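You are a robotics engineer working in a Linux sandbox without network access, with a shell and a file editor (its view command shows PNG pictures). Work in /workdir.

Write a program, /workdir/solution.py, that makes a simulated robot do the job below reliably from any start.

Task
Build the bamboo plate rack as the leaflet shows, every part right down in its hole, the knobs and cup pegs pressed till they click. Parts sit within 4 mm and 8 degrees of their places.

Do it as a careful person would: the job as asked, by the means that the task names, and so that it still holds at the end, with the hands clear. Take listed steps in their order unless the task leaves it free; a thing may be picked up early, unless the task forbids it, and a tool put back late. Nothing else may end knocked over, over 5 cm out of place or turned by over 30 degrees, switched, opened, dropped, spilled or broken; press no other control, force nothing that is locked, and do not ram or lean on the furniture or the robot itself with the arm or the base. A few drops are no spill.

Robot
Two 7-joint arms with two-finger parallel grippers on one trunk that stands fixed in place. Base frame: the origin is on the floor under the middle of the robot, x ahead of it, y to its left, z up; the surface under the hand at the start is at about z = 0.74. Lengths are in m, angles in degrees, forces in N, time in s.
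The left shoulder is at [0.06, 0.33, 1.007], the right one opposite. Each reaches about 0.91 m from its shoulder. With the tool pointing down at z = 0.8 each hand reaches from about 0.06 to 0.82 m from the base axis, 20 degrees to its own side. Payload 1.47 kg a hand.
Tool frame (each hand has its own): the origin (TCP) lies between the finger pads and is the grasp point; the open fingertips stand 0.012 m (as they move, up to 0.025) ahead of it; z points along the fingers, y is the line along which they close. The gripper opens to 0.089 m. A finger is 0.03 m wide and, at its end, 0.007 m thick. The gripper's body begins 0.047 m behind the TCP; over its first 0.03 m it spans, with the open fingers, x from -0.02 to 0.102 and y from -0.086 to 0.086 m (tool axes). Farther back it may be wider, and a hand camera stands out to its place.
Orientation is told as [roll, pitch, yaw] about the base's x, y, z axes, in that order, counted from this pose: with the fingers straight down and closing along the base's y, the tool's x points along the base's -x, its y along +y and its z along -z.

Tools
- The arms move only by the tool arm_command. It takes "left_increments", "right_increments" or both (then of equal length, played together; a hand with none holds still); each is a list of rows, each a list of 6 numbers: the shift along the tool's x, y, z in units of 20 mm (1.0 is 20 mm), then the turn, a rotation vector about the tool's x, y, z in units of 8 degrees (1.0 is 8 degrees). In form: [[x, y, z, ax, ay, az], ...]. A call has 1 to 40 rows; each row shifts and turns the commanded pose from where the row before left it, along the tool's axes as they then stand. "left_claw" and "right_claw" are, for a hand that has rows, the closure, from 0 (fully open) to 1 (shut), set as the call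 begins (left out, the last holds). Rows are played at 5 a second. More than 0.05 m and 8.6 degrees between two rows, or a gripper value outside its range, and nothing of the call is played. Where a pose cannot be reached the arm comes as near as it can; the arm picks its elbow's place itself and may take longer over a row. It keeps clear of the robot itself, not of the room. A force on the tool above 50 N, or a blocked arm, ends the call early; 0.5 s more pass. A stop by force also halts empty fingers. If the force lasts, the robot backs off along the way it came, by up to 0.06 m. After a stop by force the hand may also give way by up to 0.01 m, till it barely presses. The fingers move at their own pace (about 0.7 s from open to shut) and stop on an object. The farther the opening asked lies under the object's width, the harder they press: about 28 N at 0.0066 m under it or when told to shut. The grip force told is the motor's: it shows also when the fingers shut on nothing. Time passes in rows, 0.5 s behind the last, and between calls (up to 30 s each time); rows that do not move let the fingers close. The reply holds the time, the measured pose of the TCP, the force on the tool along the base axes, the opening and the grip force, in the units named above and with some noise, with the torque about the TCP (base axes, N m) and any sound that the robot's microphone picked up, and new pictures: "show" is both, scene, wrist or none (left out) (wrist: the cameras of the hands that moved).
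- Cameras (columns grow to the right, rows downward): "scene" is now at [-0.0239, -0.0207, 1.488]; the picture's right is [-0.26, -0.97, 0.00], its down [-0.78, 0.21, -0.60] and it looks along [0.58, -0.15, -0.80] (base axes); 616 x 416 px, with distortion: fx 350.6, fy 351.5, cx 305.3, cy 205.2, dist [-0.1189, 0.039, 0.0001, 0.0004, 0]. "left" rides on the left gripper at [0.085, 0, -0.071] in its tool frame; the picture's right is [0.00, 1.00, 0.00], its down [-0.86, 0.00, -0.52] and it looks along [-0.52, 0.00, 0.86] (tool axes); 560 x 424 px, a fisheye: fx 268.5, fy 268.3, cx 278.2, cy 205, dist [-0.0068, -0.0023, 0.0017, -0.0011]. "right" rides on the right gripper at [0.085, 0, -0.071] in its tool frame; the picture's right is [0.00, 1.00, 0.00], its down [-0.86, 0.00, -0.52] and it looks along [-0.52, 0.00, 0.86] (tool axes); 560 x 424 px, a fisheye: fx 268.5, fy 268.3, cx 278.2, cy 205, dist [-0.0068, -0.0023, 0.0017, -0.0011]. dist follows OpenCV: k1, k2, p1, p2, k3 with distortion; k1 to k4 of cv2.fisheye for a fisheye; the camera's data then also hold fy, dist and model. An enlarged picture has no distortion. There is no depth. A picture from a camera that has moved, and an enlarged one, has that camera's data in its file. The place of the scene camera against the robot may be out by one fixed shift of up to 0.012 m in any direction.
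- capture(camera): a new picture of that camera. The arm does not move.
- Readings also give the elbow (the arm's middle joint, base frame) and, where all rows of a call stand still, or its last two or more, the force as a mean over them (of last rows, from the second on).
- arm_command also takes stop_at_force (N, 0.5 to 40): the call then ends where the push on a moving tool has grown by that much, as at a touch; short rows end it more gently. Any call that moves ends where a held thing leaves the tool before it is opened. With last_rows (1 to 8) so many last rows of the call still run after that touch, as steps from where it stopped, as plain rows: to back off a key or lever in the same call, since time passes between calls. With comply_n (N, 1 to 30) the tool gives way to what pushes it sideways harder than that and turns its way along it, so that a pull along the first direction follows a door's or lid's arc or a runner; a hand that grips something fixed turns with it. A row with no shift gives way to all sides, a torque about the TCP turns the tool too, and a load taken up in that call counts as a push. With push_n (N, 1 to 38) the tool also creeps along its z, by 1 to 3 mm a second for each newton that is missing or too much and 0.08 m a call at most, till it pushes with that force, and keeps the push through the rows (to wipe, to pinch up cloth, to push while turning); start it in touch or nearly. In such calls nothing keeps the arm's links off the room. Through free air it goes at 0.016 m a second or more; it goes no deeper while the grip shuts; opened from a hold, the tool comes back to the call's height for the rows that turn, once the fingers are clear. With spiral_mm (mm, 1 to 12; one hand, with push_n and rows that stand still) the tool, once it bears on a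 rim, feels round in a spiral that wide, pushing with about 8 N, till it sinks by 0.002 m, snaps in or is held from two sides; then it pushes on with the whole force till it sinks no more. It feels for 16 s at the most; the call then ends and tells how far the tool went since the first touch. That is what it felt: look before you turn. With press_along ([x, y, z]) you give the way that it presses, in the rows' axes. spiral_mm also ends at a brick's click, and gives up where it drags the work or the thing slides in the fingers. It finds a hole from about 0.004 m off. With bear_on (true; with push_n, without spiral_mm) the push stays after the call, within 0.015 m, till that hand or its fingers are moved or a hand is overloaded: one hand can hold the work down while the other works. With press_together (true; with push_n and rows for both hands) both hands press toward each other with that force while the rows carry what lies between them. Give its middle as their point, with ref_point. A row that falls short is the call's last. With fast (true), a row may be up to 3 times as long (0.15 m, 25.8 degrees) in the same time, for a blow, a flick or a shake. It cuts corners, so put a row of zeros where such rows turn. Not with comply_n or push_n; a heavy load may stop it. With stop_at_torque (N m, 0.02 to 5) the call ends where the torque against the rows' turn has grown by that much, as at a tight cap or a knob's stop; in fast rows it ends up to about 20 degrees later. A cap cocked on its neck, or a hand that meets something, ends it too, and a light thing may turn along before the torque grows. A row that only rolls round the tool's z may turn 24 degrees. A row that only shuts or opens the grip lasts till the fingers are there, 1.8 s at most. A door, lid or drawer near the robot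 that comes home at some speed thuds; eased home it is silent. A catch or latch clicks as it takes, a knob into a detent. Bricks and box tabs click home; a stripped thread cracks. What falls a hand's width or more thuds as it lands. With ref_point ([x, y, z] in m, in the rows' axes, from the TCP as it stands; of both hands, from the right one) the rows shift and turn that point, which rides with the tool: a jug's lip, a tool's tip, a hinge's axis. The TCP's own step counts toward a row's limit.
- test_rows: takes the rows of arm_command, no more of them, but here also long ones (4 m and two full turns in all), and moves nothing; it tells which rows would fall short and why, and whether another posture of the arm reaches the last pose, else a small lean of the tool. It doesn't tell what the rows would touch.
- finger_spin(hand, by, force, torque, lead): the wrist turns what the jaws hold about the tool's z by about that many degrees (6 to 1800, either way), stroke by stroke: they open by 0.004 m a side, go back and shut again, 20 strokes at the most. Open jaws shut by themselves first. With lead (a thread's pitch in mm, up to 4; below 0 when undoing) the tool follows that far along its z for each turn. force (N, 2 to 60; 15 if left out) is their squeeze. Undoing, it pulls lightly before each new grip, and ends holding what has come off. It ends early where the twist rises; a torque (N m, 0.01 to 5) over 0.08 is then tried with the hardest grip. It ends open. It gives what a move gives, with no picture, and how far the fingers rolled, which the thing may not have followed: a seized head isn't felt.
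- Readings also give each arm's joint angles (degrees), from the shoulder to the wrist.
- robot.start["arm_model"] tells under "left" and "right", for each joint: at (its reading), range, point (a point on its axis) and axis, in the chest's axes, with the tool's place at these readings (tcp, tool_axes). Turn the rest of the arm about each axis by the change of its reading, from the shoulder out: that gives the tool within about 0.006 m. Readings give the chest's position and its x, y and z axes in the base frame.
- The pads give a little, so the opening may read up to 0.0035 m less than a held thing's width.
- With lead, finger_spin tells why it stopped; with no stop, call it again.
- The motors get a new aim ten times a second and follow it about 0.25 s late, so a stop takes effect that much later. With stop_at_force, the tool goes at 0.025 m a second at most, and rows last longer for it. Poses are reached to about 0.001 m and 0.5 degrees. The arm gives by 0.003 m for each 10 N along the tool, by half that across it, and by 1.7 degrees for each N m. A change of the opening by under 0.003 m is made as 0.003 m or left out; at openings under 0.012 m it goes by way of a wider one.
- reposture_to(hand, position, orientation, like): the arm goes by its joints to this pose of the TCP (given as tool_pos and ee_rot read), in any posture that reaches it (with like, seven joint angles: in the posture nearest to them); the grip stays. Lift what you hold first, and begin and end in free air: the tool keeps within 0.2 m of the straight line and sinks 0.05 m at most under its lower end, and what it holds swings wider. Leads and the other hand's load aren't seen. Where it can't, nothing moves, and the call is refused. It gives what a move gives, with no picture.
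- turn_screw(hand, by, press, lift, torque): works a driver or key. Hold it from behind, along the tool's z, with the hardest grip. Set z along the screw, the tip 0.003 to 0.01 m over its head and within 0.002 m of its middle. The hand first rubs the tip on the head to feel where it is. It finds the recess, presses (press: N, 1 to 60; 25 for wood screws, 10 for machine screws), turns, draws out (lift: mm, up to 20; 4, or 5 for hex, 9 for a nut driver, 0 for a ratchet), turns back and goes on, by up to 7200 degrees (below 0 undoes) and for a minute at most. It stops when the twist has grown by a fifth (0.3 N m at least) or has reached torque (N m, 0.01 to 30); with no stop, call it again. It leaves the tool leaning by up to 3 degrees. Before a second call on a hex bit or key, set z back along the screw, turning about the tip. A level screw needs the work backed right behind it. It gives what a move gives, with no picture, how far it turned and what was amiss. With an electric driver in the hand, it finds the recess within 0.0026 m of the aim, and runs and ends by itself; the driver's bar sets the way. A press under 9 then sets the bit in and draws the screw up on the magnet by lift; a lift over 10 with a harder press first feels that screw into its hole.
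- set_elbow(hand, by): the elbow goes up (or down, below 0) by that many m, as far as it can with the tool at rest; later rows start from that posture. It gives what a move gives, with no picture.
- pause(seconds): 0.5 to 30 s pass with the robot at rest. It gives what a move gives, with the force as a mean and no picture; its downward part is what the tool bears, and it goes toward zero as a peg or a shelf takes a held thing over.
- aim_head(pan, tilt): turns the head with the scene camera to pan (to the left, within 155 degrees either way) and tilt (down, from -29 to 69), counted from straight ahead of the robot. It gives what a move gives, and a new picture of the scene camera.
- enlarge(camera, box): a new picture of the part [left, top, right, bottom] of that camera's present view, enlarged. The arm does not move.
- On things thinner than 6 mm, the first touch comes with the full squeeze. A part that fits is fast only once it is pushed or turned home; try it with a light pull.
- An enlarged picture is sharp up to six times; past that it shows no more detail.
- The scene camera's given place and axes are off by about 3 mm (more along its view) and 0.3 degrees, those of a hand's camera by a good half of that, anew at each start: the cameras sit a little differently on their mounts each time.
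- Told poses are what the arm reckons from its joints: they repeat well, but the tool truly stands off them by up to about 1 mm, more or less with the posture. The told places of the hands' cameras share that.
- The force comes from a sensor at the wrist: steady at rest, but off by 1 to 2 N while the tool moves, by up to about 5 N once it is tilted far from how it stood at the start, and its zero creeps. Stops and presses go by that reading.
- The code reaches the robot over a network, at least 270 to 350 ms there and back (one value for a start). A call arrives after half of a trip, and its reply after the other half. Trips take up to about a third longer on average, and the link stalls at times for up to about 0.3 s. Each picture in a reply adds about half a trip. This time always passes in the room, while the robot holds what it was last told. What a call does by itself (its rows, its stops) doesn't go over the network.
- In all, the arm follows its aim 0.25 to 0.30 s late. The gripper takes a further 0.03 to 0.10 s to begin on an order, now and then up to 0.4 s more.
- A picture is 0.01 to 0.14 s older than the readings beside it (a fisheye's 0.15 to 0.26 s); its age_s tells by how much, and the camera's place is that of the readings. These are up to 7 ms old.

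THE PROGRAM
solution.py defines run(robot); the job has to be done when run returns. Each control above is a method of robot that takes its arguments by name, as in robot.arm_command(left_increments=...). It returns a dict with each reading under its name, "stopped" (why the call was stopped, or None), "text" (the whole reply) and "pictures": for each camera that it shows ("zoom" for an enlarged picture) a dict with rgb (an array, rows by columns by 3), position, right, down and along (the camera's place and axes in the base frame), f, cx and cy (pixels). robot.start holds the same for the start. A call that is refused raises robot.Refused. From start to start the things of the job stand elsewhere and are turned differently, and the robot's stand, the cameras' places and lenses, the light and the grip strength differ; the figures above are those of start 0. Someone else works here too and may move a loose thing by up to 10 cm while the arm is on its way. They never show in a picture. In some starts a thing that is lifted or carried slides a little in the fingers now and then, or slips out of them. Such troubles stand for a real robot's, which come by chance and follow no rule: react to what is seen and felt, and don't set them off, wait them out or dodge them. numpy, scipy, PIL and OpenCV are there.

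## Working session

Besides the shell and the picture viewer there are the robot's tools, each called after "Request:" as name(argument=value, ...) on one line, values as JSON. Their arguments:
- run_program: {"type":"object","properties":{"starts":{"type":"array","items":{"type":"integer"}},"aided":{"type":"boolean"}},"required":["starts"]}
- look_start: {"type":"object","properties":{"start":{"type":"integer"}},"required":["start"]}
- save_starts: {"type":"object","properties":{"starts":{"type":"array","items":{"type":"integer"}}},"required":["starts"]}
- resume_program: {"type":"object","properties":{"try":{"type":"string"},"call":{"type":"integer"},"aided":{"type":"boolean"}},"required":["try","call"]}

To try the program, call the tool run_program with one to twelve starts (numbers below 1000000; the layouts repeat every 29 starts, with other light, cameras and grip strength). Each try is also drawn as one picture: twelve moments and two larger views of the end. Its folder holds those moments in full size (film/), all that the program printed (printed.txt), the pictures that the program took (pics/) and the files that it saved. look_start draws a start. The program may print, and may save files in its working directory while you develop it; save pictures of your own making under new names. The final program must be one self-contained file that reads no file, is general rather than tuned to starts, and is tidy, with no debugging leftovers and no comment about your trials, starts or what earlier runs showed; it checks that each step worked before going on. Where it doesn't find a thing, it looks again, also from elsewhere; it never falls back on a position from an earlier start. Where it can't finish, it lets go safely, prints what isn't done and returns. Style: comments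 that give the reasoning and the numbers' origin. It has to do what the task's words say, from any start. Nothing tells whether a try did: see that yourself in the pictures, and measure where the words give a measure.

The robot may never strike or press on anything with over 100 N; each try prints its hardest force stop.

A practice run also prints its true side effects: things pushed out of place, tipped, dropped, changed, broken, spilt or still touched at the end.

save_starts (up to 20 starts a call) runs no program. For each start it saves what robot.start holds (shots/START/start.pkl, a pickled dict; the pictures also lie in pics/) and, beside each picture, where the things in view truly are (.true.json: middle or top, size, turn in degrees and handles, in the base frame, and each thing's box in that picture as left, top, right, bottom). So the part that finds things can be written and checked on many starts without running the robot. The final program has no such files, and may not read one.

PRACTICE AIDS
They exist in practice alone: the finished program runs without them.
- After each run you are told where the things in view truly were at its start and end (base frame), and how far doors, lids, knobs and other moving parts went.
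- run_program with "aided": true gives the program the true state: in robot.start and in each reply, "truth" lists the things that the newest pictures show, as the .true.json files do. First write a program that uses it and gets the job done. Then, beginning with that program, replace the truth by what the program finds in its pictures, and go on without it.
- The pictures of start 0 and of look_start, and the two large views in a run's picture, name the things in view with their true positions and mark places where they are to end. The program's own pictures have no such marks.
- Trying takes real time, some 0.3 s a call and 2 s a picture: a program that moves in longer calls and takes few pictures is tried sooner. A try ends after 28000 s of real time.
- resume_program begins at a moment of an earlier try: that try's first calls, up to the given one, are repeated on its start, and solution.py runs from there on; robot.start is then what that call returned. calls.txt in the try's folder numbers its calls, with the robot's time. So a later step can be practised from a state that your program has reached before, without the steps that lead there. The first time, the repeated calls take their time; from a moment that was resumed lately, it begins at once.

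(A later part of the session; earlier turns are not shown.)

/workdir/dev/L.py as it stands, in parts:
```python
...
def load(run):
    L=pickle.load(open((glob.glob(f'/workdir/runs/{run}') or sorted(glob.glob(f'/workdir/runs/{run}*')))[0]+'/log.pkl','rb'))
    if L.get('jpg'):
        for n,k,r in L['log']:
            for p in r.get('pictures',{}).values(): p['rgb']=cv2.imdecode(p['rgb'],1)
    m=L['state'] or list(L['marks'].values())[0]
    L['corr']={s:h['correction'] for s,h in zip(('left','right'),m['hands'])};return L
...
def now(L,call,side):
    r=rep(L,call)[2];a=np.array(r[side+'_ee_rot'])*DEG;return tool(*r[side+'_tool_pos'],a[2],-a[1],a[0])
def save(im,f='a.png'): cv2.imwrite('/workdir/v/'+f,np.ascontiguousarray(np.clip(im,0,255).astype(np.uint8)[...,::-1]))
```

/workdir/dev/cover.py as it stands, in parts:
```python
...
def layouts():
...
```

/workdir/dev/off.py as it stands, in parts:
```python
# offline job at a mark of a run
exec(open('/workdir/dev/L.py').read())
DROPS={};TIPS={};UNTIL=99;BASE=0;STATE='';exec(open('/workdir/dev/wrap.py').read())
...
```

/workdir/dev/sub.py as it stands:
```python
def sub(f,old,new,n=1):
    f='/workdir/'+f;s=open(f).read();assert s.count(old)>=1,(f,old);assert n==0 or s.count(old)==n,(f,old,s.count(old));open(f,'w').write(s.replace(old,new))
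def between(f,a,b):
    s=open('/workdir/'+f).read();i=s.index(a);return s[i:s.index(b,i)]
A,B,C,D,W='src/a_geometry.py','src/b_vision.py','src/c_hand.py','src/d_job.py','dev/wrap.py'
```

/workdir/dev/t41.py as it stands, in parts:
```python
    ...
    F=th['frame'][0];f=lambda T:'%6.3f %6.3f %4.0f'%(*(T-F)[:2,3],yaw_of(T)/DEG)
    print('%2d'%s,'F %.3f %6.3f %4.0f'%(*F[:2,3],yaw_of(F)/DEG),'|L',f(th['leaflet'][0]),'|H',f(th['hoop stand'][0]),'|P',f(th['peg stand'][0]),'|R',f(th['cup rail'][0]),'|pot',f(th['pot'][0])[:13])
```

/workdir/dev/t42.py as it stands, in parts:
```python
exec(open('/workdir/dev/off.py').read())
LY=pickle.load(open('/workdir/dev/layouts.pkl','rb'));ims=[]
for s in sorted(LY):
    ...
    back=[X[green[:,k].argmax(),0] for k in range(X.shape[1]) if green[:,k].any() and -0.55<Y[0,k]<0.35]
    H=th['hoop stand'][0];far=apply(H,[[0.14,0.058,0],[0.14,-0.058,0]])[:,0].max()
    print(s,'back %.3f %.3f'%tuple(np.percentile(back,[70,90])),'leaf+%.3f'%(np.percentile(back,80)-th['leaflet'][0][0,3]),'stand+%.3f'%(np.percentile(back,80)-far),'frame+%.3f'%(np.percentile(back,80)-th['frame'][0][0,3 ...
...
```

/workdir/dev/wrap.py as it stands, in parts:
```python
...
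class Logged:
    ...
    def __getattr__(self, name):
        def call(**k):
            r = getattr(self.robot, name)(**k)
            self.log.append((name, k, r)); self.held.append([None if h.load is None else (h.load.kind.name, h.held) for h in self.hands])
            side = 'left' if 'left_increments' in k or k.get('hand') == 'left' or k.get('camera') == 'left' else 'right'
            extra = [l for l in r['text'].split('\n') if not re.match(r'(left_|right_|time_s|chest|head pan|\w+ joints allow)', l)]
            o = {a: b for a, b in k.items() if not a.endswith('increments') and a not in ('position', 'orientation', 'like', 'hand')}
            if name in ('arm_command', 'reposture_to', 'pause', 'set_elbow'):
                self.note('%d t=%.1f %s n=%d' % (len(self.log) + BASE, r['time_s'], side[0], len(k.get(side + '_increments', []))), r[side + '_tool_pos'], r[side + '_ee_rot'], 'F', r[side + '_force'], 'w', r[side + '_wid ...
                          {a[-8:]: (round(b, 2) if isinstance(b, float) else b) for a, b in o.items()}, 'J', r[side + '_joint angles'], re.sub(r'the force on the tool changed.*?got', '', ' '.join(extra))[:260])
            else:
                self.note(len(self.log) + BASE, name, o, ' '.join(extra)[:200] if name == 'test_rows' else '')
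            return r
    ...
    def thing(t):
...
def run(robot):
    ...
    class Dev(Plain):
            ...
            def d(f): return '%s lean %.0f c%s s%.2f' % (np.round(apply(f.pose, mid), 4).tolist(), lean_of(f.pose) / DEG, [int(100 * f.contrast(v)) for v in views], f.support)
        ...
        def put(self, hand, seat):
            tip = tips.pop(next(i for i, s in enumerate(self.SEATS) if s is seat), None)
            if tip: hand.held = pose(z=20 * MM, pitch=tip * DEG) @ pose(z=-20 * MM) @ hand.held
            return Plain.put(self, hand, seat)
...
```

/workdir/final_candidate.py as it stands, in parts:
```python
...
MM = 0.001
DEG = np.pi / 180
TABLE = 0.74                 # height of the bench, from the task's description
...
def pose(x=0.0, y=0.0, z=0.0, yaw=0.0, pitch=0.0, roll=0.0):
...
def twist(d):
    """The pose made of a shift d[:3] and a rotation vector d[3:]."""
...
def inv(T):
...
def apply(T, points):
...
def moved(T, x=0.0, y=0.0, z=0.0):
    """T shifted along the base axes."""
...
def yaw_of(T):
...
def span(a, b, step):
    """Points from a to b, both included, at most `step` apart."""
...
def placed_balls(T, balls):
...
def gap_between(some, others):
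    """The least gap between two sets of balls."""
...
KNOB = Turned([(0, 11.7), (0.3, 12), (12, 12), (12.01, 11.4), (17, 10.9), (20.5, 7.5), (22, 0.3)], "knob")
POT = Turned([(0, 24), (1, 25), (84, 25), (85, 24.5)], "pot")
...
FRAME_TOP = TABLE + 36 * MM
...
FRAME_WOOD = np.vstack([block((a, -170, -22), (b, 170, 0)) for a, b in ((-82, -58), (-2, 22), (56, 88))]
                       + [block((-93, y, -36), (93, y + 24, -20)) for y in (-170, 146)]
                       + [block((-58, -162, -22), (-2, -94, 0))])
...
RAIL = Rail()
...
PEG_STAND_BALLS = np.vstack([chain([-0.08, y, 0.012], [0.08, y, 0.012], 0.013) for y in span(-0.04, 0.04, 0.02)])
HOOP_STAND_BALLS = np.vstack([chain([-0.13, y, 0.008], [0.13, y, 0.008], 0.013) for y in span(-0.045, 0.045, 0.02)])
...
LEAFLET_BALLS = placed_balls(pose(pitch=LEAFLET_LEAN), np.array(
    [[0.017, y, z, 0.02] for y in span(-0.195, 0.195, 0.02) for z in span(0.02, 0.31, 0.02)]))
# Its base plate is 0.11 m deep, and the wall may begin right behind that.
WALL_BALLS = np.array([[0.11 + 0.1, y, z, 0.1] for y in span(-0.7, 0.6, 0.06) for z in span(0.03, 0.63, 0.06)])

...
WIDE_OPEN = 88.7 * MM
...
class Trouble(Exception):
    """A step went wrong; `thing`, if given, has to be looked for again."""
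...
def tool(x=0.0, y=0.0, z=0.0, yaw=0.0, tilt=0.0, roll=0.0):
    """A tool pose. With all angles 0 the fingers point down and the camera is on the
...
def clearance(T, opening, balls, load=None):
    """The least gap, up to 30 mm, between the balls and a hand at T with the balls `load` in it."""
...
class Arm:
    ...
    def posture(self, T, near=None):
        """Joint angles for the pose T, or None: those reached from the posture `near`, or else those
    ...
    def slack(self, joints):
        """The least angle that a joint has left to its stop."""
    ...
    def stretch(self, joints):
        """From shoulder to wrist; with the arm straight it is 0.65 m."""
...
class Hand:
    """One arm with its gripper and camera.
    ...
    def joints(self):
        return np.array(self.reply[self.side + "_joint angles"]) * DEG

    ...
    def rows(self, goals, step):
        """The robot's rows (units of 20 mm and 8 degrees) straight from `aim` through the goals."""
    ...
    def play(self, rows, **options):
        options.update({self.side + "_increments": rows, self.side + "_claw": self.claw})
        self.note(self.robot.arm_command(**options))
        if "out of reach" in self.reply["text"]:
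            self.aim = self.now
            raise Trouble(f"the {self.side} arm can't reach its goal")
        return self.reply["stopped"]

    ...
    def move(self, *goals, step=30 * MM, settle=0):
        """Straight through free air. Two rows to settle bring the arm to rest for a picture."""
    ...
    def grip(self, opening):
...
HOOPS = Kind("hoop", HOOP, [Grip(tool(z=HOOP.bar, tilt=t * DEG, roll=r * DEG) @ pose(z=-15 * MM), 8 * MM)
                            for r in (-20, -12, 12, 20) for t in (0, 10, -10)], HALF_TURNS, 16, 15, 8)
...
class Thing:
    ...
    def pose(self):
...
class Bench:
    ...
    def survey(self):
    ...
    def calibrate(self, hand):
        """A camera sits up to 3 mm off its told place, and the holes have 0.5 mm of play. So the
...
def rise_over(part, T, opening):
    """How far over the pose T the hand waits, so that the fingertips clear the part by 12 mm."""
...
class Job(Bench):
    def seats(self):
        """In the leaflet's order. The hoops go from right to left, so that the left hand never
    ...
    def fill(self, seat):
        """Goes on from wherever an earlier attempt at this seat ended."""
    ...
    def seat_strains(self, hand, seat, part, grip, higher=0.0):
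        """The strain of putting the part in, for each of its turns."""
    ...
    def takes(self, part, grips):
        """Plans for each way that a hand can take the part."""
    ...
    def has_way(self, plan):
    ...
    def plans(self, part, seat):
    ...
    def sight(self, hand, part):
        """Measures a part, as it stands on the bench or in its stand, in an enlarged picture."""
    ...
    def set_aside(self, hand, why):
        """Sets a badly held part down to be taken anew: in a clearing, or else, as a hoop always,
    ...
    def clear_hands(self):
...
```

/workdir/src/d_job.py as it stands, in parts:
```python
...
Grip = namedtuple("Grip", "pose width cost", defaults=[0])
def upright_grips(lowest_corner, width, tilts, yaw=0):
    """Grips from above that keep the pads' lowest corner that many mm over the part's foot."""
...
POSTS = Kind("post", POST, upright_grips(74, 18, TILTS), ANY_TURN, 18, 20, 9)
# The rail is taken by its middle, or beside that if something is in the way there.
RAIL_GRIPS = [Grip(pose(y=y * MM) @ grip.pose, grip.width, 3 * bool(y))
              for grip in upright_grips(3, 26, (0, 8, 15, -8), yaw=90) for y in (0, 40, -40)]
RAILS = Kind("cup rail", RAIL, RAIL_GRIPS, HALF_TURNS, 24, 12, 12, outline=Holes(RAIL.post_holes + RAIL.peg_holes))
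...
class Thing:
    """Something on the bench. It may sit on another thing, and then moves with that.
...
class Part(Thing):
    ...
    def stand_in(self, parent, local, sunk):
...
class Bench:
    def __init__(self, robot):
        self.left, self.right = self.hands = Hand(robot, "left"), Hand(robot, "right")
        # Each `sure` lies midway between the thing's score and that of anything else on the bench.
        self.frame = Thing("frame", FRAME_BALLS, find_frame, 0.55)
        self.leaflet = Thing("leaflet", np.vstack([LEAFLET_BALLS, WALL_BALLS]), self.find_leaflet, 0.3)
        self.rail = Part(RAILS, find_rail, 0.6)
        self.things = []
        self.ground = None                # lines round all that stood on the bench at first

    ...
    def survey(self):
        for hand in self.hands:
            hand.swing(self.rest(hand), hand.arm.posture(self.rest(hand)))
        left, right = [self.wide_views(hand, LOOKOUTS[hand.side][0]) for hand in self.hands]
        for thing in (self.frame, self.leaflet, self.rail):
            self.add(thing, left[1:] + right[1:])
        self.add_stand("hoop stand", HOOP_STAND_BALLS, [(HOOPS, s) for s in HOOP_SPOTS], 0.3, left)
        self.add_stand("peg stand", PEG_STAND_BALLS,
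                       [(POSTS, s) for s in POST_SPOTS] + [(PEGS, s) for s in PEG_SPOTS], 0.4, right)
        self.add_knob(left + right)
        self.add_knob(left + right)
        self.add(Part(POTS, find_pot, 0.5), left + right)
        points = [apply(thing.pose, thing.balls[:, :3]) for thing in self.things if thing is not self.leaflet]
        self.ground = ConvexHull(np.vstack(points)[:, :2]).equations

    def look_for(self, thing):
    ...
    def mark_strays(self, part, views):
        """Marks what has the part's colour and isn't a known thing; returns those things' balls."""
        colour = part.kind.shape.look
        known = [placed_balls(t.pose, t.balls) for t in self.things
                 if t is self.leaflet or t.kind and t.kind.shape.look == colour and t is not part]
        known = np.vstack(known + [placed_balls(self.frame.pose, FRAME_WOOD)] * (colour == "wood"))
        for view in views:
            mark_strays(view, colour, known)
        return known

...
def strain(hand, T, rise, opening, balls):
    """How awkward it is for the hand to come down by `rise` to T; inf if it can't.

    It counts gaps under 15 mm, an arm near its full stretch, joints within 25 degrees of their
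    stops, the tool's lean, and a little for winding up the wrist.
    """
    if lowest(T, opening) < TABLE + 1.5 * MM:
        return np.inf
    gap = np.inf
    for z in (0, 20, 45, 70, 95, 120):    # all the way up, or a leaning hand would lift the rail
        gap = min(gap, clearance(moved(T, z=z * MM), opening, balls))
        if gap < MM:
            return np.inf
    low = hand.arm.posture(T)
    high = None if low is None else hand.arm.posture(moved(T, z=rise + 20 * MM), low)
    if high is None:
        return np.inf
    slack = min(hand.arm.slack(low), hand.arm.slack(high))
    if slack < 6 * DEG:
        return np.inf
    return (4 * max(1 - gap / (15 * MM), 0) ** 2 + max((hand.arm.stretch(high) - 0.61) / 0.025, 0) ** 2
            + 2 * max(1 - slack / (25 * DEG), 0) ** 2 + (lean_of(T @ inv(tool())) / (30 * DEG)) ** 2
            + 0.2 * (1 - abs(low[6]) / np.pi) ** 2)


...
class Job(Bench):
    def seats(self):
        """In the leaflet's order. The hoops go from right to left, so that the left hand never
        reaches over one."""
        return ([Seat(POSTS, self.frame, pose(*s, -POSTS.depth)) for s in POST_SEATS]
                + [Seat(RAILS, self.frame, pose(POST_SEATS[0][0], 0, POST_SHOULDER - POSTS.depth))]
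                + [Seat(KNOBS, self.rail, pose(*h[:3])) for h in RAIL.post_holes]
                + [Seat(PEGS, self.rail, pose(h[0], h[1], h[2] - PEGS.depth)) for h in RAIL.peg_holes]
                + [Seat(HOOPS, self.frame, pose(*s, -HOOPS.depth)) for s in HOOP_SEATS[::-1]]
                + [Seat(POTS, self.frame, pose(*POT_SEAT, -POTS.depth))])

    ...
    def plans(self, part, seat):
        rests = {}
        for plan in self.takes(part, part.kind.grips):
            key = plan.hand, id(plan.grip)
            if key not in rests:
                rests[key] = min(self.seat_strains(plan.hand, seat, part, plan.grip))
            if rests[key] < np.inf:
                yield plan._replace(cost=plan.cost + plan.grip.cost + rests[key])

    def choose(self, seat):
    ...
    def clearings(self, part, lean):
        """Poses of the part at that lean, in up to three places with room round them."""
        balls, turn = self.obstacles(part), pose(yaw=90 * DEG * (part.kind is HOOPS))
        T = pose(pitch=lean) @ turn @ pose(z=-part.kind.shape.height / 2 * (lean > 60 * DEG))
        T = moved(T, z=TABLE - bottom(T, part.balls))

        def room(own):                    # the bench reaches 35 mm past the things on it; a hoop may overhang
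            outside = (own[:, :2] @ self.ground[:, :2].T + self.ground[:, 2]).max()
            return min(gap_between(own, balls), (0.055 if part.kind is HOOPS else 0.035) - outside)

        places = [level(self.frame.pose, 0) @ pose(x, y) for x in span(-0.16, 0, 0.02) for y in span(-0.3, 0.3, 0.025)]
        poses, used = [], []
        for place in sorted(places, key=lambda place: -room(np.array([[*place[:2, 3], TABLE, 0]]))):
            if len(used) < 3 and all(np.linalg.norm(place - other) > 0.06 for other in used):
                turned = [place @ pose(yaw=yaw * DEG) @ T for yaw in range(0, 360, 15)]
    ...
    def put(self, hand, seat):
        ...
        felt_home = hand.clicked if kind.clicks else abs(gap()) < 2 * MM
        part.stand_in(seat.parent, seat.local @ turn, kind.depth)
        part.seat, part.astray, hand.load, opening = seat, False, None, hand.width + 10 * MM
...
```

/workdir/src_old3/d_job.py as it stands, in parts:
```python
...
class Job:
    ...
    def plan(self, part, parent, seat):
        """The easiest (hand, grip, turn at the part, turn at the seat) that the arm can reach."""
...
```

View /workdir/v/a.png

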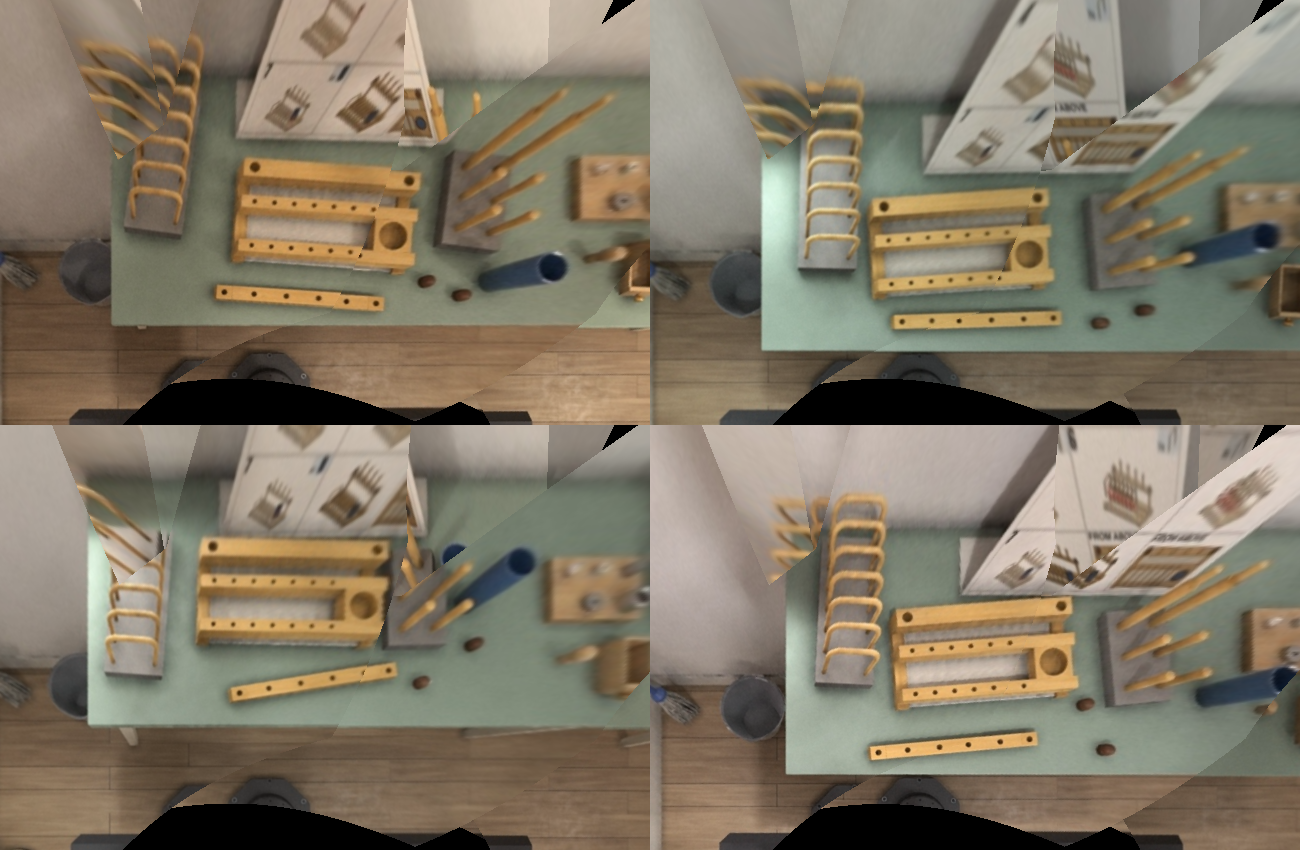

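```bash
cd /workdir && cat > dev/kin.py <<'E'
# kin.py SEED N [real]: the whole job on a robot that only obeys, in real or random layouts
import os
os.environ['OMP_NUM_THREADS']=os.environ['OPENBLAS_NUM_THREADS']='1'
import sys;argv=sys.argv[1:];sys.argv=sys.argv[:1]
exec(open('/workdir/dev/L.py').read())
LY=pickle.load(open('/workdir/dev/layouts.pkl','rb'))
def real(s):
    th={}
    for t in LY[s]['mark']['things']:
        if t['parent'] is None: th.setdefault(t['name'],[]).append(t['local'])
    return th
REAL={s:real(s) for s in LY}
def P(x,y,yaw,z=TABLE): return pose(x,y,z,yaw*DEG)
def typed(F,L,H,Ps,R,pot,k1,k2):
    return {'frame':[P(*F,FRAME_TOP)],'leaflet':[P(F[0]+L[0],F[1]+L[1],0)],'hoop stand':[P(*H)],'peg stand':[P(*Ps)],'cup rail':[P(*R)],'pot':[P(*pot,0)],'knob':[P(*k1,0),P(*k2,0)]}
REAL[21]=typed((.492,.035,-5),(.13,-.08),(.431,.325,0),(.495,-.248,-9),(.341,.025,-2),(.333,-.247),(.288,-.042),(.282,-.142))
REAL[23]=typed((.434,.035,1),(.13,-.08),(.471,.317,-4),(.461,-.251,10),(.284,-.002,-3),(.42,-.389),(.319,-.223),(.256,-.25))
REAL[24]=typed((.588,-.085,-3),(.14,-.08),(.667,.213,-12),(.587,-.371,-2),(.404,-.019,-2),(.391,-.388),(.443,-.288),(.369,-.242))
REAL[25]=typed((.533,-.055,-6),(.14,-.08),(.487,.224,6),(.532,-.332,5),(.375,-.047,5),(.398,-.466),(.388,-.26),(.377,-.325))
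REAL[26]=typed((.535,.036,1),(.14,-.08),(.479,.328,4),(.546,-.238,3),(.36,.077,-1),(.456,-.357),(.411,-.128),(.403,-.24))
REAL[27]=typed((.62,.02,4),(.14,-.08),(.637,.322,0),(.625,-.282,-1),(.435,.084,0),(.532,-.431),(.443,-.13),(.466,-.235))
REAL[28]=typed((.6,-.086,3),(.14,-.08),(.561,.215,-13),(.59,-.335,0),(.4,-.112,4),(.532,-.484),(.472,-.21),(.439,-.359))
def foot(name,T):
    b={'frame':FRAME_WOOD[::7],'leaflet':LEAFLET_BALLS[LEAFLET_BALLS[:,2]<0.05],'hoop stand':HOOP_STAND_BALLS,'peg stand':PEG_STAND_BALLS,'cup rail':RAIL.balls,'pot':POT.balls,'knob':KNOB.balls}[name]
    b=placed_balls(T,b);b[:,2]=0;return b
def random_layout(seed):
    rng=np.random.default_rng(seed);keys=sorted(REAL);front=rng.choice([.2,.25,.3,.35,.4]);back=front+0.5;y0=rng.uniform(-0.11,0.05)
    while True:
        F=P(back-rng.uniform(0.235,0.305),y0,np.clip(rng.normal(0,6),-13,13),FRAME_TOP)
        lay={'frame':[F]};feet=[foot('frame',F)]
        for name in ('leaflet','hoop stand','peg stand','cup rail','pot','knob','knob'):
            for _ in range(60):
                o=REAL[rng.choice(keys)];T=o[name][rng.integers(len(o[name]))];d=(T-o['frame'][0])[:2,3]+rng.normal(0,0.015,2)
                T=P(*(F[:2,3]+d),(yaw_of(T)/DEG+rng.normal(0,3))*(name!='leaflet'))
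                if name=='leaflet': T[0,3]=back-rng.uniform(0.112,0.144)
                b=foot(name,T)
                if gap_between(b,np.vstack(feet))>(8 if name=='leaflet' else 15)*MM and (b[:,0]-b[:,3]).min()>front+0.03 and (b[:,0]+b[:,3]).max()<back-0.028: break
            else: break
            lay.setdefault(name,[]).append(T);feet.append(b)
        else: return lay
class Dummy:
    def __init__(s,hand): s.told=s.camera=hand.now@hand.mount
    def as_from(s,*a): return s
class Fit:
    def __init__(s,views,shape,guess,*a,**k): s.pose,s.support,s.matches=guess,0.9,[]
    def contrast(s,v): return 0.5
class Robot:
    class Refused(Exception): pass
    def __init__(s):
        s.start=dict(LY[0]['start']);s.start['pictures']={h:dict(d['lens'],rgb=np.zeros((2,2,3))) for h,d in zip(('left','right'),LY[0]['mark']['hands'])}
        s.state=dict(s.start,stopped=None,text='');s.worst=0
    def set(s,side,T,joints):
        s.state=dict(s.state);s.state[side+'_tool_pos']=T[:3,3];s.state[side+'_ee_rot']=Rotation.from_matrix((T@inv(tool()))[:3,:3]).as_euler('xyz',degrees=True)
        s.state[side+'_joint angles']=np.array(joints)/DEG;s.state['text']='';return s.state
    def arm_command(s,**k):
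        hand=s.hands['left_increments' not in k];T=hand.aim;q=hand.joints
        for row in k[hand.side+'_increments']:
            if not any(row): continue
            N=T@twist(np.array(row)*np.repeat([20*MM,8*DEG],3));st=hand.arm.stretch
            hand.arm.stretch=lambda q:st(q)-0.005;q2=hand.arm.posture(N,q);del hand.arm.stretch
            if q2 is None: r=s.set(hand.side,T,q);r['text']='out of reach';return r
            T,q=N,q2
        r=s.set(hand.side,T,q);r[hand.side+'_width']=max((1-hand.claw)*WIDE_OPEN,hand.width or 0 if hand.claw==1 else 0);return r
    def reposture_to(s,hand,position,orientation,like):
        a=np.array(orientation)*DEG;return s.set(hand,tool(*position,a[2],-a[1],a[0]),np.array(like)*DEG)
    def set_elbow(s,hand,by):
        h=s.hands[hand=='right'];q=h.arm.posture(h.now);return s.set(hand,h.now,h.joints if q is None or abs(q[6]-h.joints[6])>2 else q)
def feel(s,goal,force,step=0):
    up={9:16*MM,4:10*MM}.get(force,0);s.move(moved(goal,z=up));return bool(up)
def press(s,line,force,done): s.clicked=True
Hand.feel,Hand.press,Hand.zoom,Hand.look,Hand.holds=feel,press,lambda s,p:Dummy(s),lambda s:Dummy(s),lambda s:True
least_squares=lambda f,x,**k:type('r',(),{'x':x})
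def simulate(lay,verbose=False):
    r=Robot();j=Job(r);r.hands=j.hands;lay={k:list(v) for k,v in lay.items()};log=[]
    def add(thing,views): thing.pose=lay[thing.name].pop(0);j.things.append(thing)
    j.add=add;j.hider=lambda *a,**k:None;j.look_for=lambda t:None;j.step=-1;j.costs=[]
    take=j.take
    def taken(plan):
        j.costs.append((round(float(plan.cost),1),j.step))
        if verbose: print(j.step,plan.part.name,plan.hand.side,'%.1f'%plan.cost,np.round(Rotation.from_matrix((plan.part.pose@plan.turn@plan.grip.pose@inv(tool()))[:3,:3]).as_euler('xyz',degrees=True)),np.round(plan.grip.pose[:2,3]/MM))
        return take(plan)
    j.take=taken;j.SEATS=j.seats()
    try:
        j.survey()
        for hand in (j.right,j.left): j.calibrate(hand)
        for j.step,seat in enumerate(j.SEATS):
            for k in range(3):
                try: j.fill(seat);break
                except Trouble as e:
                    log.append('%d %s'%(j.step,e))
                    if k==2 or 'no hand' in str(e): raise
        j.clear_hands()
    except Trouble as e: return j,False,log or [str(e)]
    return j,True,log
def tell(key,lay):
    t0=time.time();j,ok,log=simulate(lay);F=lay['frame'][0]
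    print(key,'ok  ' if ok else 'FAIL','F %.3f %.3f %.0f'%(*F[:2,3],yaw_of(F)/DEG),'worst',max(j.costs,default=0),list(dict.fromkeys(log)),'%.0fs'%(time.time()-t0),flush=True)
if argv:
    if argv[0]=='real':
        for s in [int(a) for a in argv[1:]] or sorted(REAL): tell(s,REAL[s])
    elif argv[0]=='seeds':
        for s in argv[1:]: tell(s,random_layout(int(s)))
    else:
        for s in range(int(argv[0]),int(argv[0])+int(argv[1])): tell(s,random_layout(s))
E
timeout 500 python3 dev/kin.py real 0 20 22 24 28
```

```text
0 ok   F 0.497 -0.094 1 worst (1.0, 8) [] 73s
20 FAIL F 0.644 0.042 -1 worst (5.2, 0) ['4 no hand reaches both a knob and its seat'] 22s
22 ok   F 0.532 -0.051 4 worst (6.9, 15) [] 79s
24 ok   F 0.588 -0.085 -3 worst (1.1, 5) [] 75s
28 ok   F 0.600 -0.086 3 worst (1.2, 5) [] 83s
```

```bash
cd /workdir && cat > dev/t43.py <<'E'
import sys;a=sys.argv[1:];sys.argv=sys.argv[:1]
exec(open('/workdir/dev/kin.py').read())
def why(j,hand,T,rise,o,skip):
    g={}
    for t in j.things:
        if t in skip: continue
        v=min((clearance(moved(T,z=z*MM),o,placed_balls(t.pose,t.balls)),z) for z in (0,20,45,70,95,120))
        g[t.name]=min(g.get(t.name,(9,0)),v)
    w=sorted(g.items(),key=lambda e:e[1])[:1]
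    lo=hand.arm.posture(T);hi=None if lo is None else hand.arm.posture(moved(T,z=rise+20*MM),lo)
    return [(k,round(float(v[0]/MM),1),v[1]) for k,v in w],None if lo is None else round(float(hand.arm.stretch(lo)),3),None if hi is None else (round(float(hand.arm.stretch(hi)),3),round(hand.arm.slack(hi)/DEG))
eul=lambda T:np.round(Rotation.from_matrix((T@inv(tool()))[:3,:3]).as_euler('xyz',degrees=True))
lay=REAL[int(a[0][1:])] if a[0][0]=='r' else random_layout(int(a[0]))
print({k:[(*np.round(T[:2,3],3).tolist(),round(yaw_of(T)/DEG)) for T in v] for k,v in lay.items()})
j,ok,log=simulate(lay,len(a)>1);print(ok,log)
if not ok:
    seat=j.SEATS[j.step];print('seat',np.round((seat.parent.pose@seat.local)[:3,3],3))
    parts=[t for t in j.things if t.kind is seat.kind and t.seat is None]
    for hand in j.hands:
        print(hand.side,'seat strains',[round(float(min(j.seat_strains(hand,seat,parts[0],g))),1) for g in seat.kind.grips])
        for part in parts:
            tk=[p for p in j.takes(part,seat.kind.grips) if p.hand is hand]
            print('   part',np.round(part.pose[:2,3],3),[round(float(min([p.cost for p in tk if p.grip is g],default=np.inf)),1) for g in seat.kind.grips])
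    for part in parts:
        for p in sorted(j.plans(part,seat),key=lambda p:p.cost)[:3]: print(p.hand.side,'%.1f'%p.cost,eul(part.pose@p.turn@p.grip.pose),bool(j.has_way(p)))
E
timeout 500 python3 dev/t43.py r20 v
```

```text
{'frame': [(0.644, 0.042, -1)], 'leaflet': [(0.774, -0.044, 2)], 'cup rail': [(0.48, -0.018, 9)], 'hoop stand': [(0.63, 0.324, -4)], 'peg stand': [(0.636, -0.22, 2)], 'knob': [(0.556, -0.336, 0), (0.482, -0.234, 0)], 'pot': [(0.644, -0.328, 0)]}
0 post left 5.2 [  0. -30. -28.] [0. 0.]
1 post right -0.3 [  0.  -8. -28.] [0. 0.]
2 cup rail left 4.6 [  0. -15. -81.] [  0. -40.]
3 knob right -0.1 [  0.  -8. -15.] [0. 0.]
False ['4 no hand reaches both a knob and its seat']
seat [0.72  0.19  0.884]
left seat strains [1.0, 0.3, 0.4, 0.7, 1.2]
   part [ 0.556 -0.336] [inf, inf, inf, inf, inf]
right seat strains [inf, inf, inf, inf, inf]
   part [ 0.556 -0.336] [-0.5, -0.4, -0.2, 0.1, 0.6]
```

```bash
cd /workdir && python3 - <<'E'
exec(open('/workdir/dev/sub.py').read())
sub(A,'''# Its base plate is 0.11 m deep, and the wall may begin right behind that.
WALL_BALLS = np.array([[0.11 + 0.1, y, z, 0.1] for y in span(-0.7, 0.6, 0.06) for z in span(0.03, 0.63, 0.06)])''',
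'''LEAFLET_DEPTH = 0.11         # of its base plate
WALL_BALLS = np.array([[0.1, y, z, 0.1] for y in span(-0.8, 0.6, 0.06) for z in span(0.03, 0.63, 0.06)])''')
sub(D,'''Thing("leaflet", np.vstack([LEAFLET_BALLS, WALL_BALLS]), self.find_leaflet, 0.3)''','''Thing("leaflet", LEAFLET_BALLS, self.find_leaflet, 0.3)
        self.wall = Thing("wall", WALL_BALLS)''')
sub(D,'''        points = [apply(thing.pose, thing.balls[:, :3]) for thing in self.things if thing is not self.leaflet]
        self.ground = ConvexHull(np.vstack(points)[:, :2]).equations
''','''        self.find_bounds()

    def find_bounds(self):
        """The bench holds the leaflet's base plate and reaches 35 mm past the other things; the
        wall may begin right behind it."""
        points = np.vstack([apply(t.pose, t.balls[:, :3]) for t in self.things if t is not self.leaflet])
        self.ground = ConvexHull(points[:, :2]).equations
        self.wall.pose = pose(max(self.leaflet.pose[0, 3] + LEAFLET_DEPTH, points[:, 0].max() + 0.035), 0, TABLE)
        self.things.append(self.wall)
''')
sub(D,'''if t is self.leaflet or t.kind and t.kind.shape.look == colour and t is not part]''','''if t in (self.leaflet, self.wall) or t.kind and t.kind.shape.look == colour and t is not part]''')
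sub(D,'''hand.arm.posture(moved(T, z=rise + 20 * MM), low)''','''hand.arm.posture(moved(T, z=rise + 25 * MM), low)''')
sub(D,'''    return (4 * max(1 - gap / (15 * MM), 0) ** 2 + max((hand.arm.stretch(high) - 0.61) / 0.025, 0) ** 2
''','''    return (4 * max(1 - gap / (15 * MM), 0) ** 2 + np.interp(hand.arm.stretch(high), (0.615, 0.637, 0.644), (0, 1, 8))
''')
sub(D,'''# The rail is taken by its middle, or beside that if something is in the way there.
RAIL_GRIPS = [Grip(pose(y=y * MM) @ grip.pose, grip.width, 3 * bool(y))
              for grip in upright_grips(3, 26, (0, 8, 15, -8), yaw=90) for y in (0, 40, -40)]''',
'''# The rail is taken by its middle, or beside that if something is in the way or the seat is far off.
RAIL_GRIPS = [Grip(pose(y=y * MM) @ grip.pose, grip.width, abs(y) / 15)
              for grip in upright_grips(3, 26, (0, 8, 15, 22, -8), yaw=90) for y in (0, 40, -40, 70, -70)]''')
sub(D,'''part.stand_in(seat.parent, seat.local @ turn, kind.depth)''','''part.stand_in(seat.parent, seat.local, kind.depth)''')
sub(D,'''        """In the leaflet's order. The hoops go from right to left, so that the left hand never
        reaches over one."""''','''        """In the leaflet's order. Posts, knobs and pegs lie on the right, so their left seats come
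        first and get the parts that the left hand reaches. The hoops go from right to left, so that
        the left hand never reaches over one."""''')
# hand-over
sub(D,'''        """Poses of the part at that lean, in up to three places with room round them."""''','''        """Poses of the part at that lean, in up to three places with room round them, which both
        hands reach: pointing down they get 0.72 m from their shoulders."""''')
sub(D,'''        poses, used = [], []
        for place in sorted(''','''        places = [p for p in places if all(np.linalg.norm(p[:2, 3] - h.arm.shoulder[:2]) < 0.72 for h in self.hands)]
        poses, used = [], []
        for place in sorted(''')
sub(D,'''            if rests[key] < np.inf:
                yield plan._replace(cost=plan.cost + plan.grip.cost + rests[key])
''','''            yield plan._replace(cost=plan.cost + plan.grip.cost + rests[key])
''')
open('/tmp/x','w').write('')
E
grep -n "def plans" -A 24 src/d_job.py; grep -n "ground" dev/wrap.py build.py | cut -c1-200
```

```text
575:    def plans(self, part, seat):
576-        rests = {}
577-        for plan in self.takes(part, part.kind.grips):
578-            key = plan.hand, id(plan.grip)
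579-            if key not in rests:
580-                rests[key] = min(self.seat_strains(plan.hand, seat, part, plan.grip))
581-            yield plan._replace(cost=plan.cost + plan.grip.cost + rests[key])
582-
583-    def choose(self, seat):
584-        """The easiest plan to which the way is clear. Of like parts one that has strayed comes first,
585-        then the two nearest, so that the camera needn't look past the others."""
586-        parts = [t for t in self.things if t.kind is seat.kind and t.seat is None]
587-        others = sorted((t for t in parts if not t.astray), key=lambda t: t.pose[0, 3])
588-        for some in ([t for t in parts if t.astray and not t.lies], others[:2], others[2:]):
589-            plans = sorted((plan for part in some for plan in self.plans(part, seat)), key=lambda plan: plan.cost)
590-            plan = next(filter(self.has_way, plans[:12]), None)
591-            if plan:
592-                return plan
593-        raise Trouble(f"no hand reaches both a {seat.kind.name} and its seat", parts[0])
594-
595-    def sight(self, hand, part):
596-        """Measures a part, as it stands on the bench or in its stand, in an enlarged picture."""
597-        reach, has_front = 12 * MM, len(part.kind.turns) == 2
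598-        view = hand.zoom(extent(part.pose, part.balls, reach))
599-        view.hidden = self.hider(hand, part, part.parent, floor=part.pose[2, 3] + part.sunk - 0.5 * MM)
dev/wrap.py:44:    return dict(ground=job.ground, things=[thing(t) for t in job.things], hands=[dict(aim=h.aim, correction=h.correction, claw=h.claw, lens=h.lens, mount=h.mount) for h in job.hands])
dev/wrap.py:55:    job.ground = s['ground'] if 'ground' in s else ConvexHull(np.vstack([apply(t.pose, t.balls[:, :3])[:, :2] for t in job.things if t is not job.leaflet])).equations
build.py:11:    if 'ground' not in m:
build.py:12:        exec(open('/workdir/dev/off.py').read(),g:={});m['ground']=g['offline'](a[1],min(L['marks'])).ground
```

```bash
cd /workdir && python3 - <<'E'
exec(open('/workdir/dev/sub.py').read())
s=open(D).read()
a=s.index('    def plans(self, part, seat):');b=s.index('    def sight(self, hand, part):')
s=s[:a]+'''    def plans(self, part, seat):
        """Plans with which one hand brings the part to the seat."""
        rests = {}
        for plan in self.takes(part, part.kind.grips):
            key = plan.hand, id(plan.grip)
            if key not in rests:
                rests[key] = min(self.seat_strains(plan.hand, seat, part, plan.grip))
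            if rests[key] < np.inf:
                yield plan._replace(cost=plan.cost + plan.grip.cost + rests[key])

    def hand_overs(self, part, seat):
        """Plans that only take the part: `put` then sets it aside, for a hand or a grip that reaches the seat."""
        ends = (min(self.seat_strains(hand, seat, part, grip)) for hand in self.hands for grip in part.kind.grips)
        if part.kind is not HOOPS and min(ends) < np.inf:
            for plan in self.takes(part, part.kind.grips):
                yield plan._replace(cost=plan.cost + plan.grip.cost)

    def choose(self, seat):
        """The easiest plan to which the way is clear. Of like parts one that has strayed comes first,
        then the two nearest, so that the camera needn't look past the others."""
        parts = [t for t in self.things if t.kind is seat.kind and t.seat is None]
        others = sorted((t for t in parts if not t.astray), key=lambda t: t.pose[0, 3])
        groups = [t for t in parts if t.astray and not t.lies], others[:2], others[2:]
        for planner, some in product((self.plans, self.hand_overs), groups):
            plans = sorted((plan for part in some for plan in planner(part, seat)), key=lambda plan: plan.cost)
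            plan = next(filter(self.has_way, plans[:12]), None)
            if plan:
                return plan
        raise Trouble(f"no hand reaches both a {seat.kind.name} and its seat", parts[0])

'''+s[b:]
open(D,'w').write(s)
sub(W,"""    job.ground = s['ground'] if 'ground' in s else""","""    if len(s['things']) < len(job.things): job.things.pop(); job.find_bounds()
    job.ground = s['ground'] if 'ground' in s else""")
E
sed -i "s/j.look_for=lambda t:None/j.look_for=j.find_fallen=lambda t:None/; s/{9:16\*MM,4:10\*MM}.get(force,0);/{9:16*MM,4:10*MM,5:5*MM*(s.load is not None)}.get(force,0);/; s/for k in range(3):/for k in range(4):/; s/if k==2 or/if k==3 or/" dev/kin.py
(timeout 560 python3 dev/kin.py real 20 22 27 3 9 23 > /tmp/k1 2>&1 &) ; timeout 560 python3 dev/kin.py 0 7; cat /tmp/k1
```

```text
0 ok   F 0.662 -0.067 1 worst (7.9, 2) [] 61s
1 ok   F 0.555 0.042 -8 worst (2.1, 5) [] 60s
2 ok   F 0.608 -0.062 -13 worst (1.8, 3) [] 67s
3 ok   F 0.609 -0.072 -3 worst (1.4, 5) [] 68s
4 ok   F 0.547 -0.028 4 worst (1.0, 8) [] 67s
5 ok   F 0.579 0.019 3 worst (2.1, 5) [] 65s
6 ok   F 0.539 -0.055 -1 worst (1.0, 8) [] 65s
20 ok   F 0.644 0.042 -1 worst (10.2, 0) [] 62s
22 ok   F 0.532 -0.051 4 worst (2.9, 15) [] 63s
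27 ok   F 0.620 0.020 4 worst (3.1, 5) [] 62s
3 ok   F 0.551 -0.032 -4 worst (1.6, 15) [] 64s
9 ok   F 0.448 -0.004 4 worst (1.3, 4) [] 61s
23 ok   F 0.434 0.035 1 worst (1.0, 8) [] 60s
```

```bash
cd /workdir && python3 - <<'E' > /tmp/seeds
exec(open('/workdir/dev/kin.py').read())
far=[];near=[];wall=[]
for s in range(7,260):
    l=random_layout(s);x=l['frame'][0][0,3]
    if l['hoop stand'][0][0,3]-x>0.07: wall.append(s)
    elif x>0.615: far.append(s)
    elif x<0.43: near.append(s)
a=far[:26]+near[:10]+wall[:14]
print(*a[::2]);print(*a[1::2])
E
cat /tmp/seeds; (python3 dev/kin.py seeds $(sed -n 1p /tmp/seeds) > /tmp/k1 2>&1 &) ; python3 dev/kin.py seeds $(sed -n 2p /tmp/seeds) > /tmp/k2 2>&1; sleep 30
```

```text
15 20 29 39 55 72 80 93 99 136 146 159 166 11 35 74 81 107 7 13 31 42 48 69 121
18 26 32 52 66 73 86 96 122 143 156 161 169 14 57 79 97 112 8 25 38 45 58 94 132
Still running in the background as job /tmp/bash_jobs.1000/837e09e7ec3a (pid 13387).
```

```bash
sleep 120; cat /tmp/k1 /tmp/k2 | wc -l; cat /tmp/k1 /tmp/k2 | awk '/FAIL/ || !/\[\]/ || ($8+0>6) || /\((1[0-9]|[6-9])\./' | cut -c1-220
```

```text
50
15 ok   F 0.641 0.021 -6 worst (4.4, 2) ['0 the post has no way to its seat as it is held'] 80s
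20 ok   F 0.656 -0.036 2 worst (6.6, 2) [] 77s
55 ok   F 0.650 0.029 9 worst (9.3, 0) [] 75s
136 ok   F 0.657 -0.099 9 worst (9.0, 2) [] 76s
81 FAIL F 0.401 -0.076 3 worst (1.2, 3) ['4 no hand reaches both a knob and its seat'] 19s
18 ok   F 0.645 0.005 -7 worst (3.6, 5) ['0 the post has no way to its seat as it is held'] 83s
26 ok   F 0.660 -0.072 9 worst (6.9, 2) [] 78s
66 ok   F 0.660 0.001 -6 worst (4.5, 2) ['0 the post has no way to its seat as it is held'] 87s
143 ok   F 0.630 0.046 3 worst (3.6, 5) ['0 the post has no way to its seat as it is held'] 79s
156 ok   F 0.658 -0.109 -9 worst (2.2, 5) ['0 the post has no way to its seat as it is held'] 75s
161 ok   F 0.648 0.006 -2 worst (6.8, 0) [] 69s
```

```bash
cd /workdir && python3 dev/t43.py 81 v | cut -c1-420; python3 dev/t43.py 143 v | head -5 | cut -c1-420
```

```text
{'frame': [(0.401, -0.076, 3)], 'leaflet': [(0.585, -0.184, 0)], 'hoop stand': [(0.416, 0.201, 1)], 'peg stand': [(0.413, -0.335, -1)], 'cup rail': [(0.252, -0.057, -1)], 'pot': [(0.299, -0.417, 1)], 'knob': [(0.287, -0.293, -2), (0.287, -0.362, -1)]}
0 post right -0.5 [ 0.  0. 44.] [0. 0.]
1 post right -0.5 [  0.   0. -31.] [0. 0.]
2 cup rail right -0.2 [ 0.  0. 89.] [0. 0.]
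3 knob right 1.2 [   0.   -8. -167.] [0. 0.]
False ['4 no hand reaches both a knob and its seat']
seat [ 0.481 -0.222  0.884]
left seat strains [inf, 0.5, 0.4, 0.7, 1.2]
   part [ 0.287 -0.362] [inf, inf, inf, inf, inf]
right seat strains [0.2, 0.3, 0.5, 0.7, 1.2]
   part [ 0.287 -0.362] [inf, inf, inf, inf, inf]
{'frame': [(0.63, 0.046, 3)], 'leaflet': [(0.784, 0.031, 0)], 'hoop stand': [(0.598, 0.308, 5)], 'peg stand': [(0.665, -0.233, 5)], 'cup rail': [(0.492, 0.046, 0)], 'pot': [(0.629, -0.342, 2)], 'knob': [(0.484, -0.222, -5), (0.496, -0.317, 3)]}
0 post right -0.4 [-0. -8. 50.] [0. 0.]
0 post left 1.0 [  0.  -8. -12.] [0. 0.]
1 post right -0.3 [  0.  -8. -25.] [0. 0.]
2 cup rail left 1.8 [  0. -15.  90.] [0. 0.]
```

```bash
cd /workdir && cat >> dev/t43.py <<'E'
    if len(a)>2:
        part=parts[0];hand=j.hands[a[2]=='r'];rows=[]
        for g,turn in product(part.kind.grips,part.kind.turns):
            T=part.pose@turn@g.pose;o=g.width+5*MM;w=why(j,hand,T,rise_over(part,T,o),o,[part]);rows.append((w[0][0][1],eul(T),w))
        for r in sorted(rows,key=lambda r:-r[0])[:6]: print(*r[1:])
E
python3 dev/t43.py 81 v r | tail -6 | cut -c1-420
```

```text
[ -0. -22. -76.] ([('cup peg', 4.7, 0)], 0.154, (0.152, 3))
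[  0.  -8. -61.] ([('peg stand', 4.0, 0)], 0.137, (0.147, 3))
[  0. -15. -76.] ([('cup peg', 3.4, 0)], 0.148, (0.152, 4))
[  0. -30. -76.] ([('cup peg', 3.4, 0)], 0.164, (0.157, 4))
[  0.  -8. -46.] ([('peg stand', 2.7, 0)], None, None)
[ -0. -15. -61.] ([('peg stand', 1.9, 0)], None, None)
```

```bash
cd /workdir && python3 - <<'E'
exec(open('/workdir/dev/sub.py').read())
sub(W,"            if tip: hand.held","            if tip == 'a': stats.append('aside'); self.set_aside(hand, 'is handed over')\n            if tip: hand.held")
E
TIPS="{1:'a',4:'a',6:'a',16:'a'}" python3 build.py && python3 dev/smoke.py 2>&1 | tail -2
```

```text
replay ends at 40 arm_command
 t=80
```

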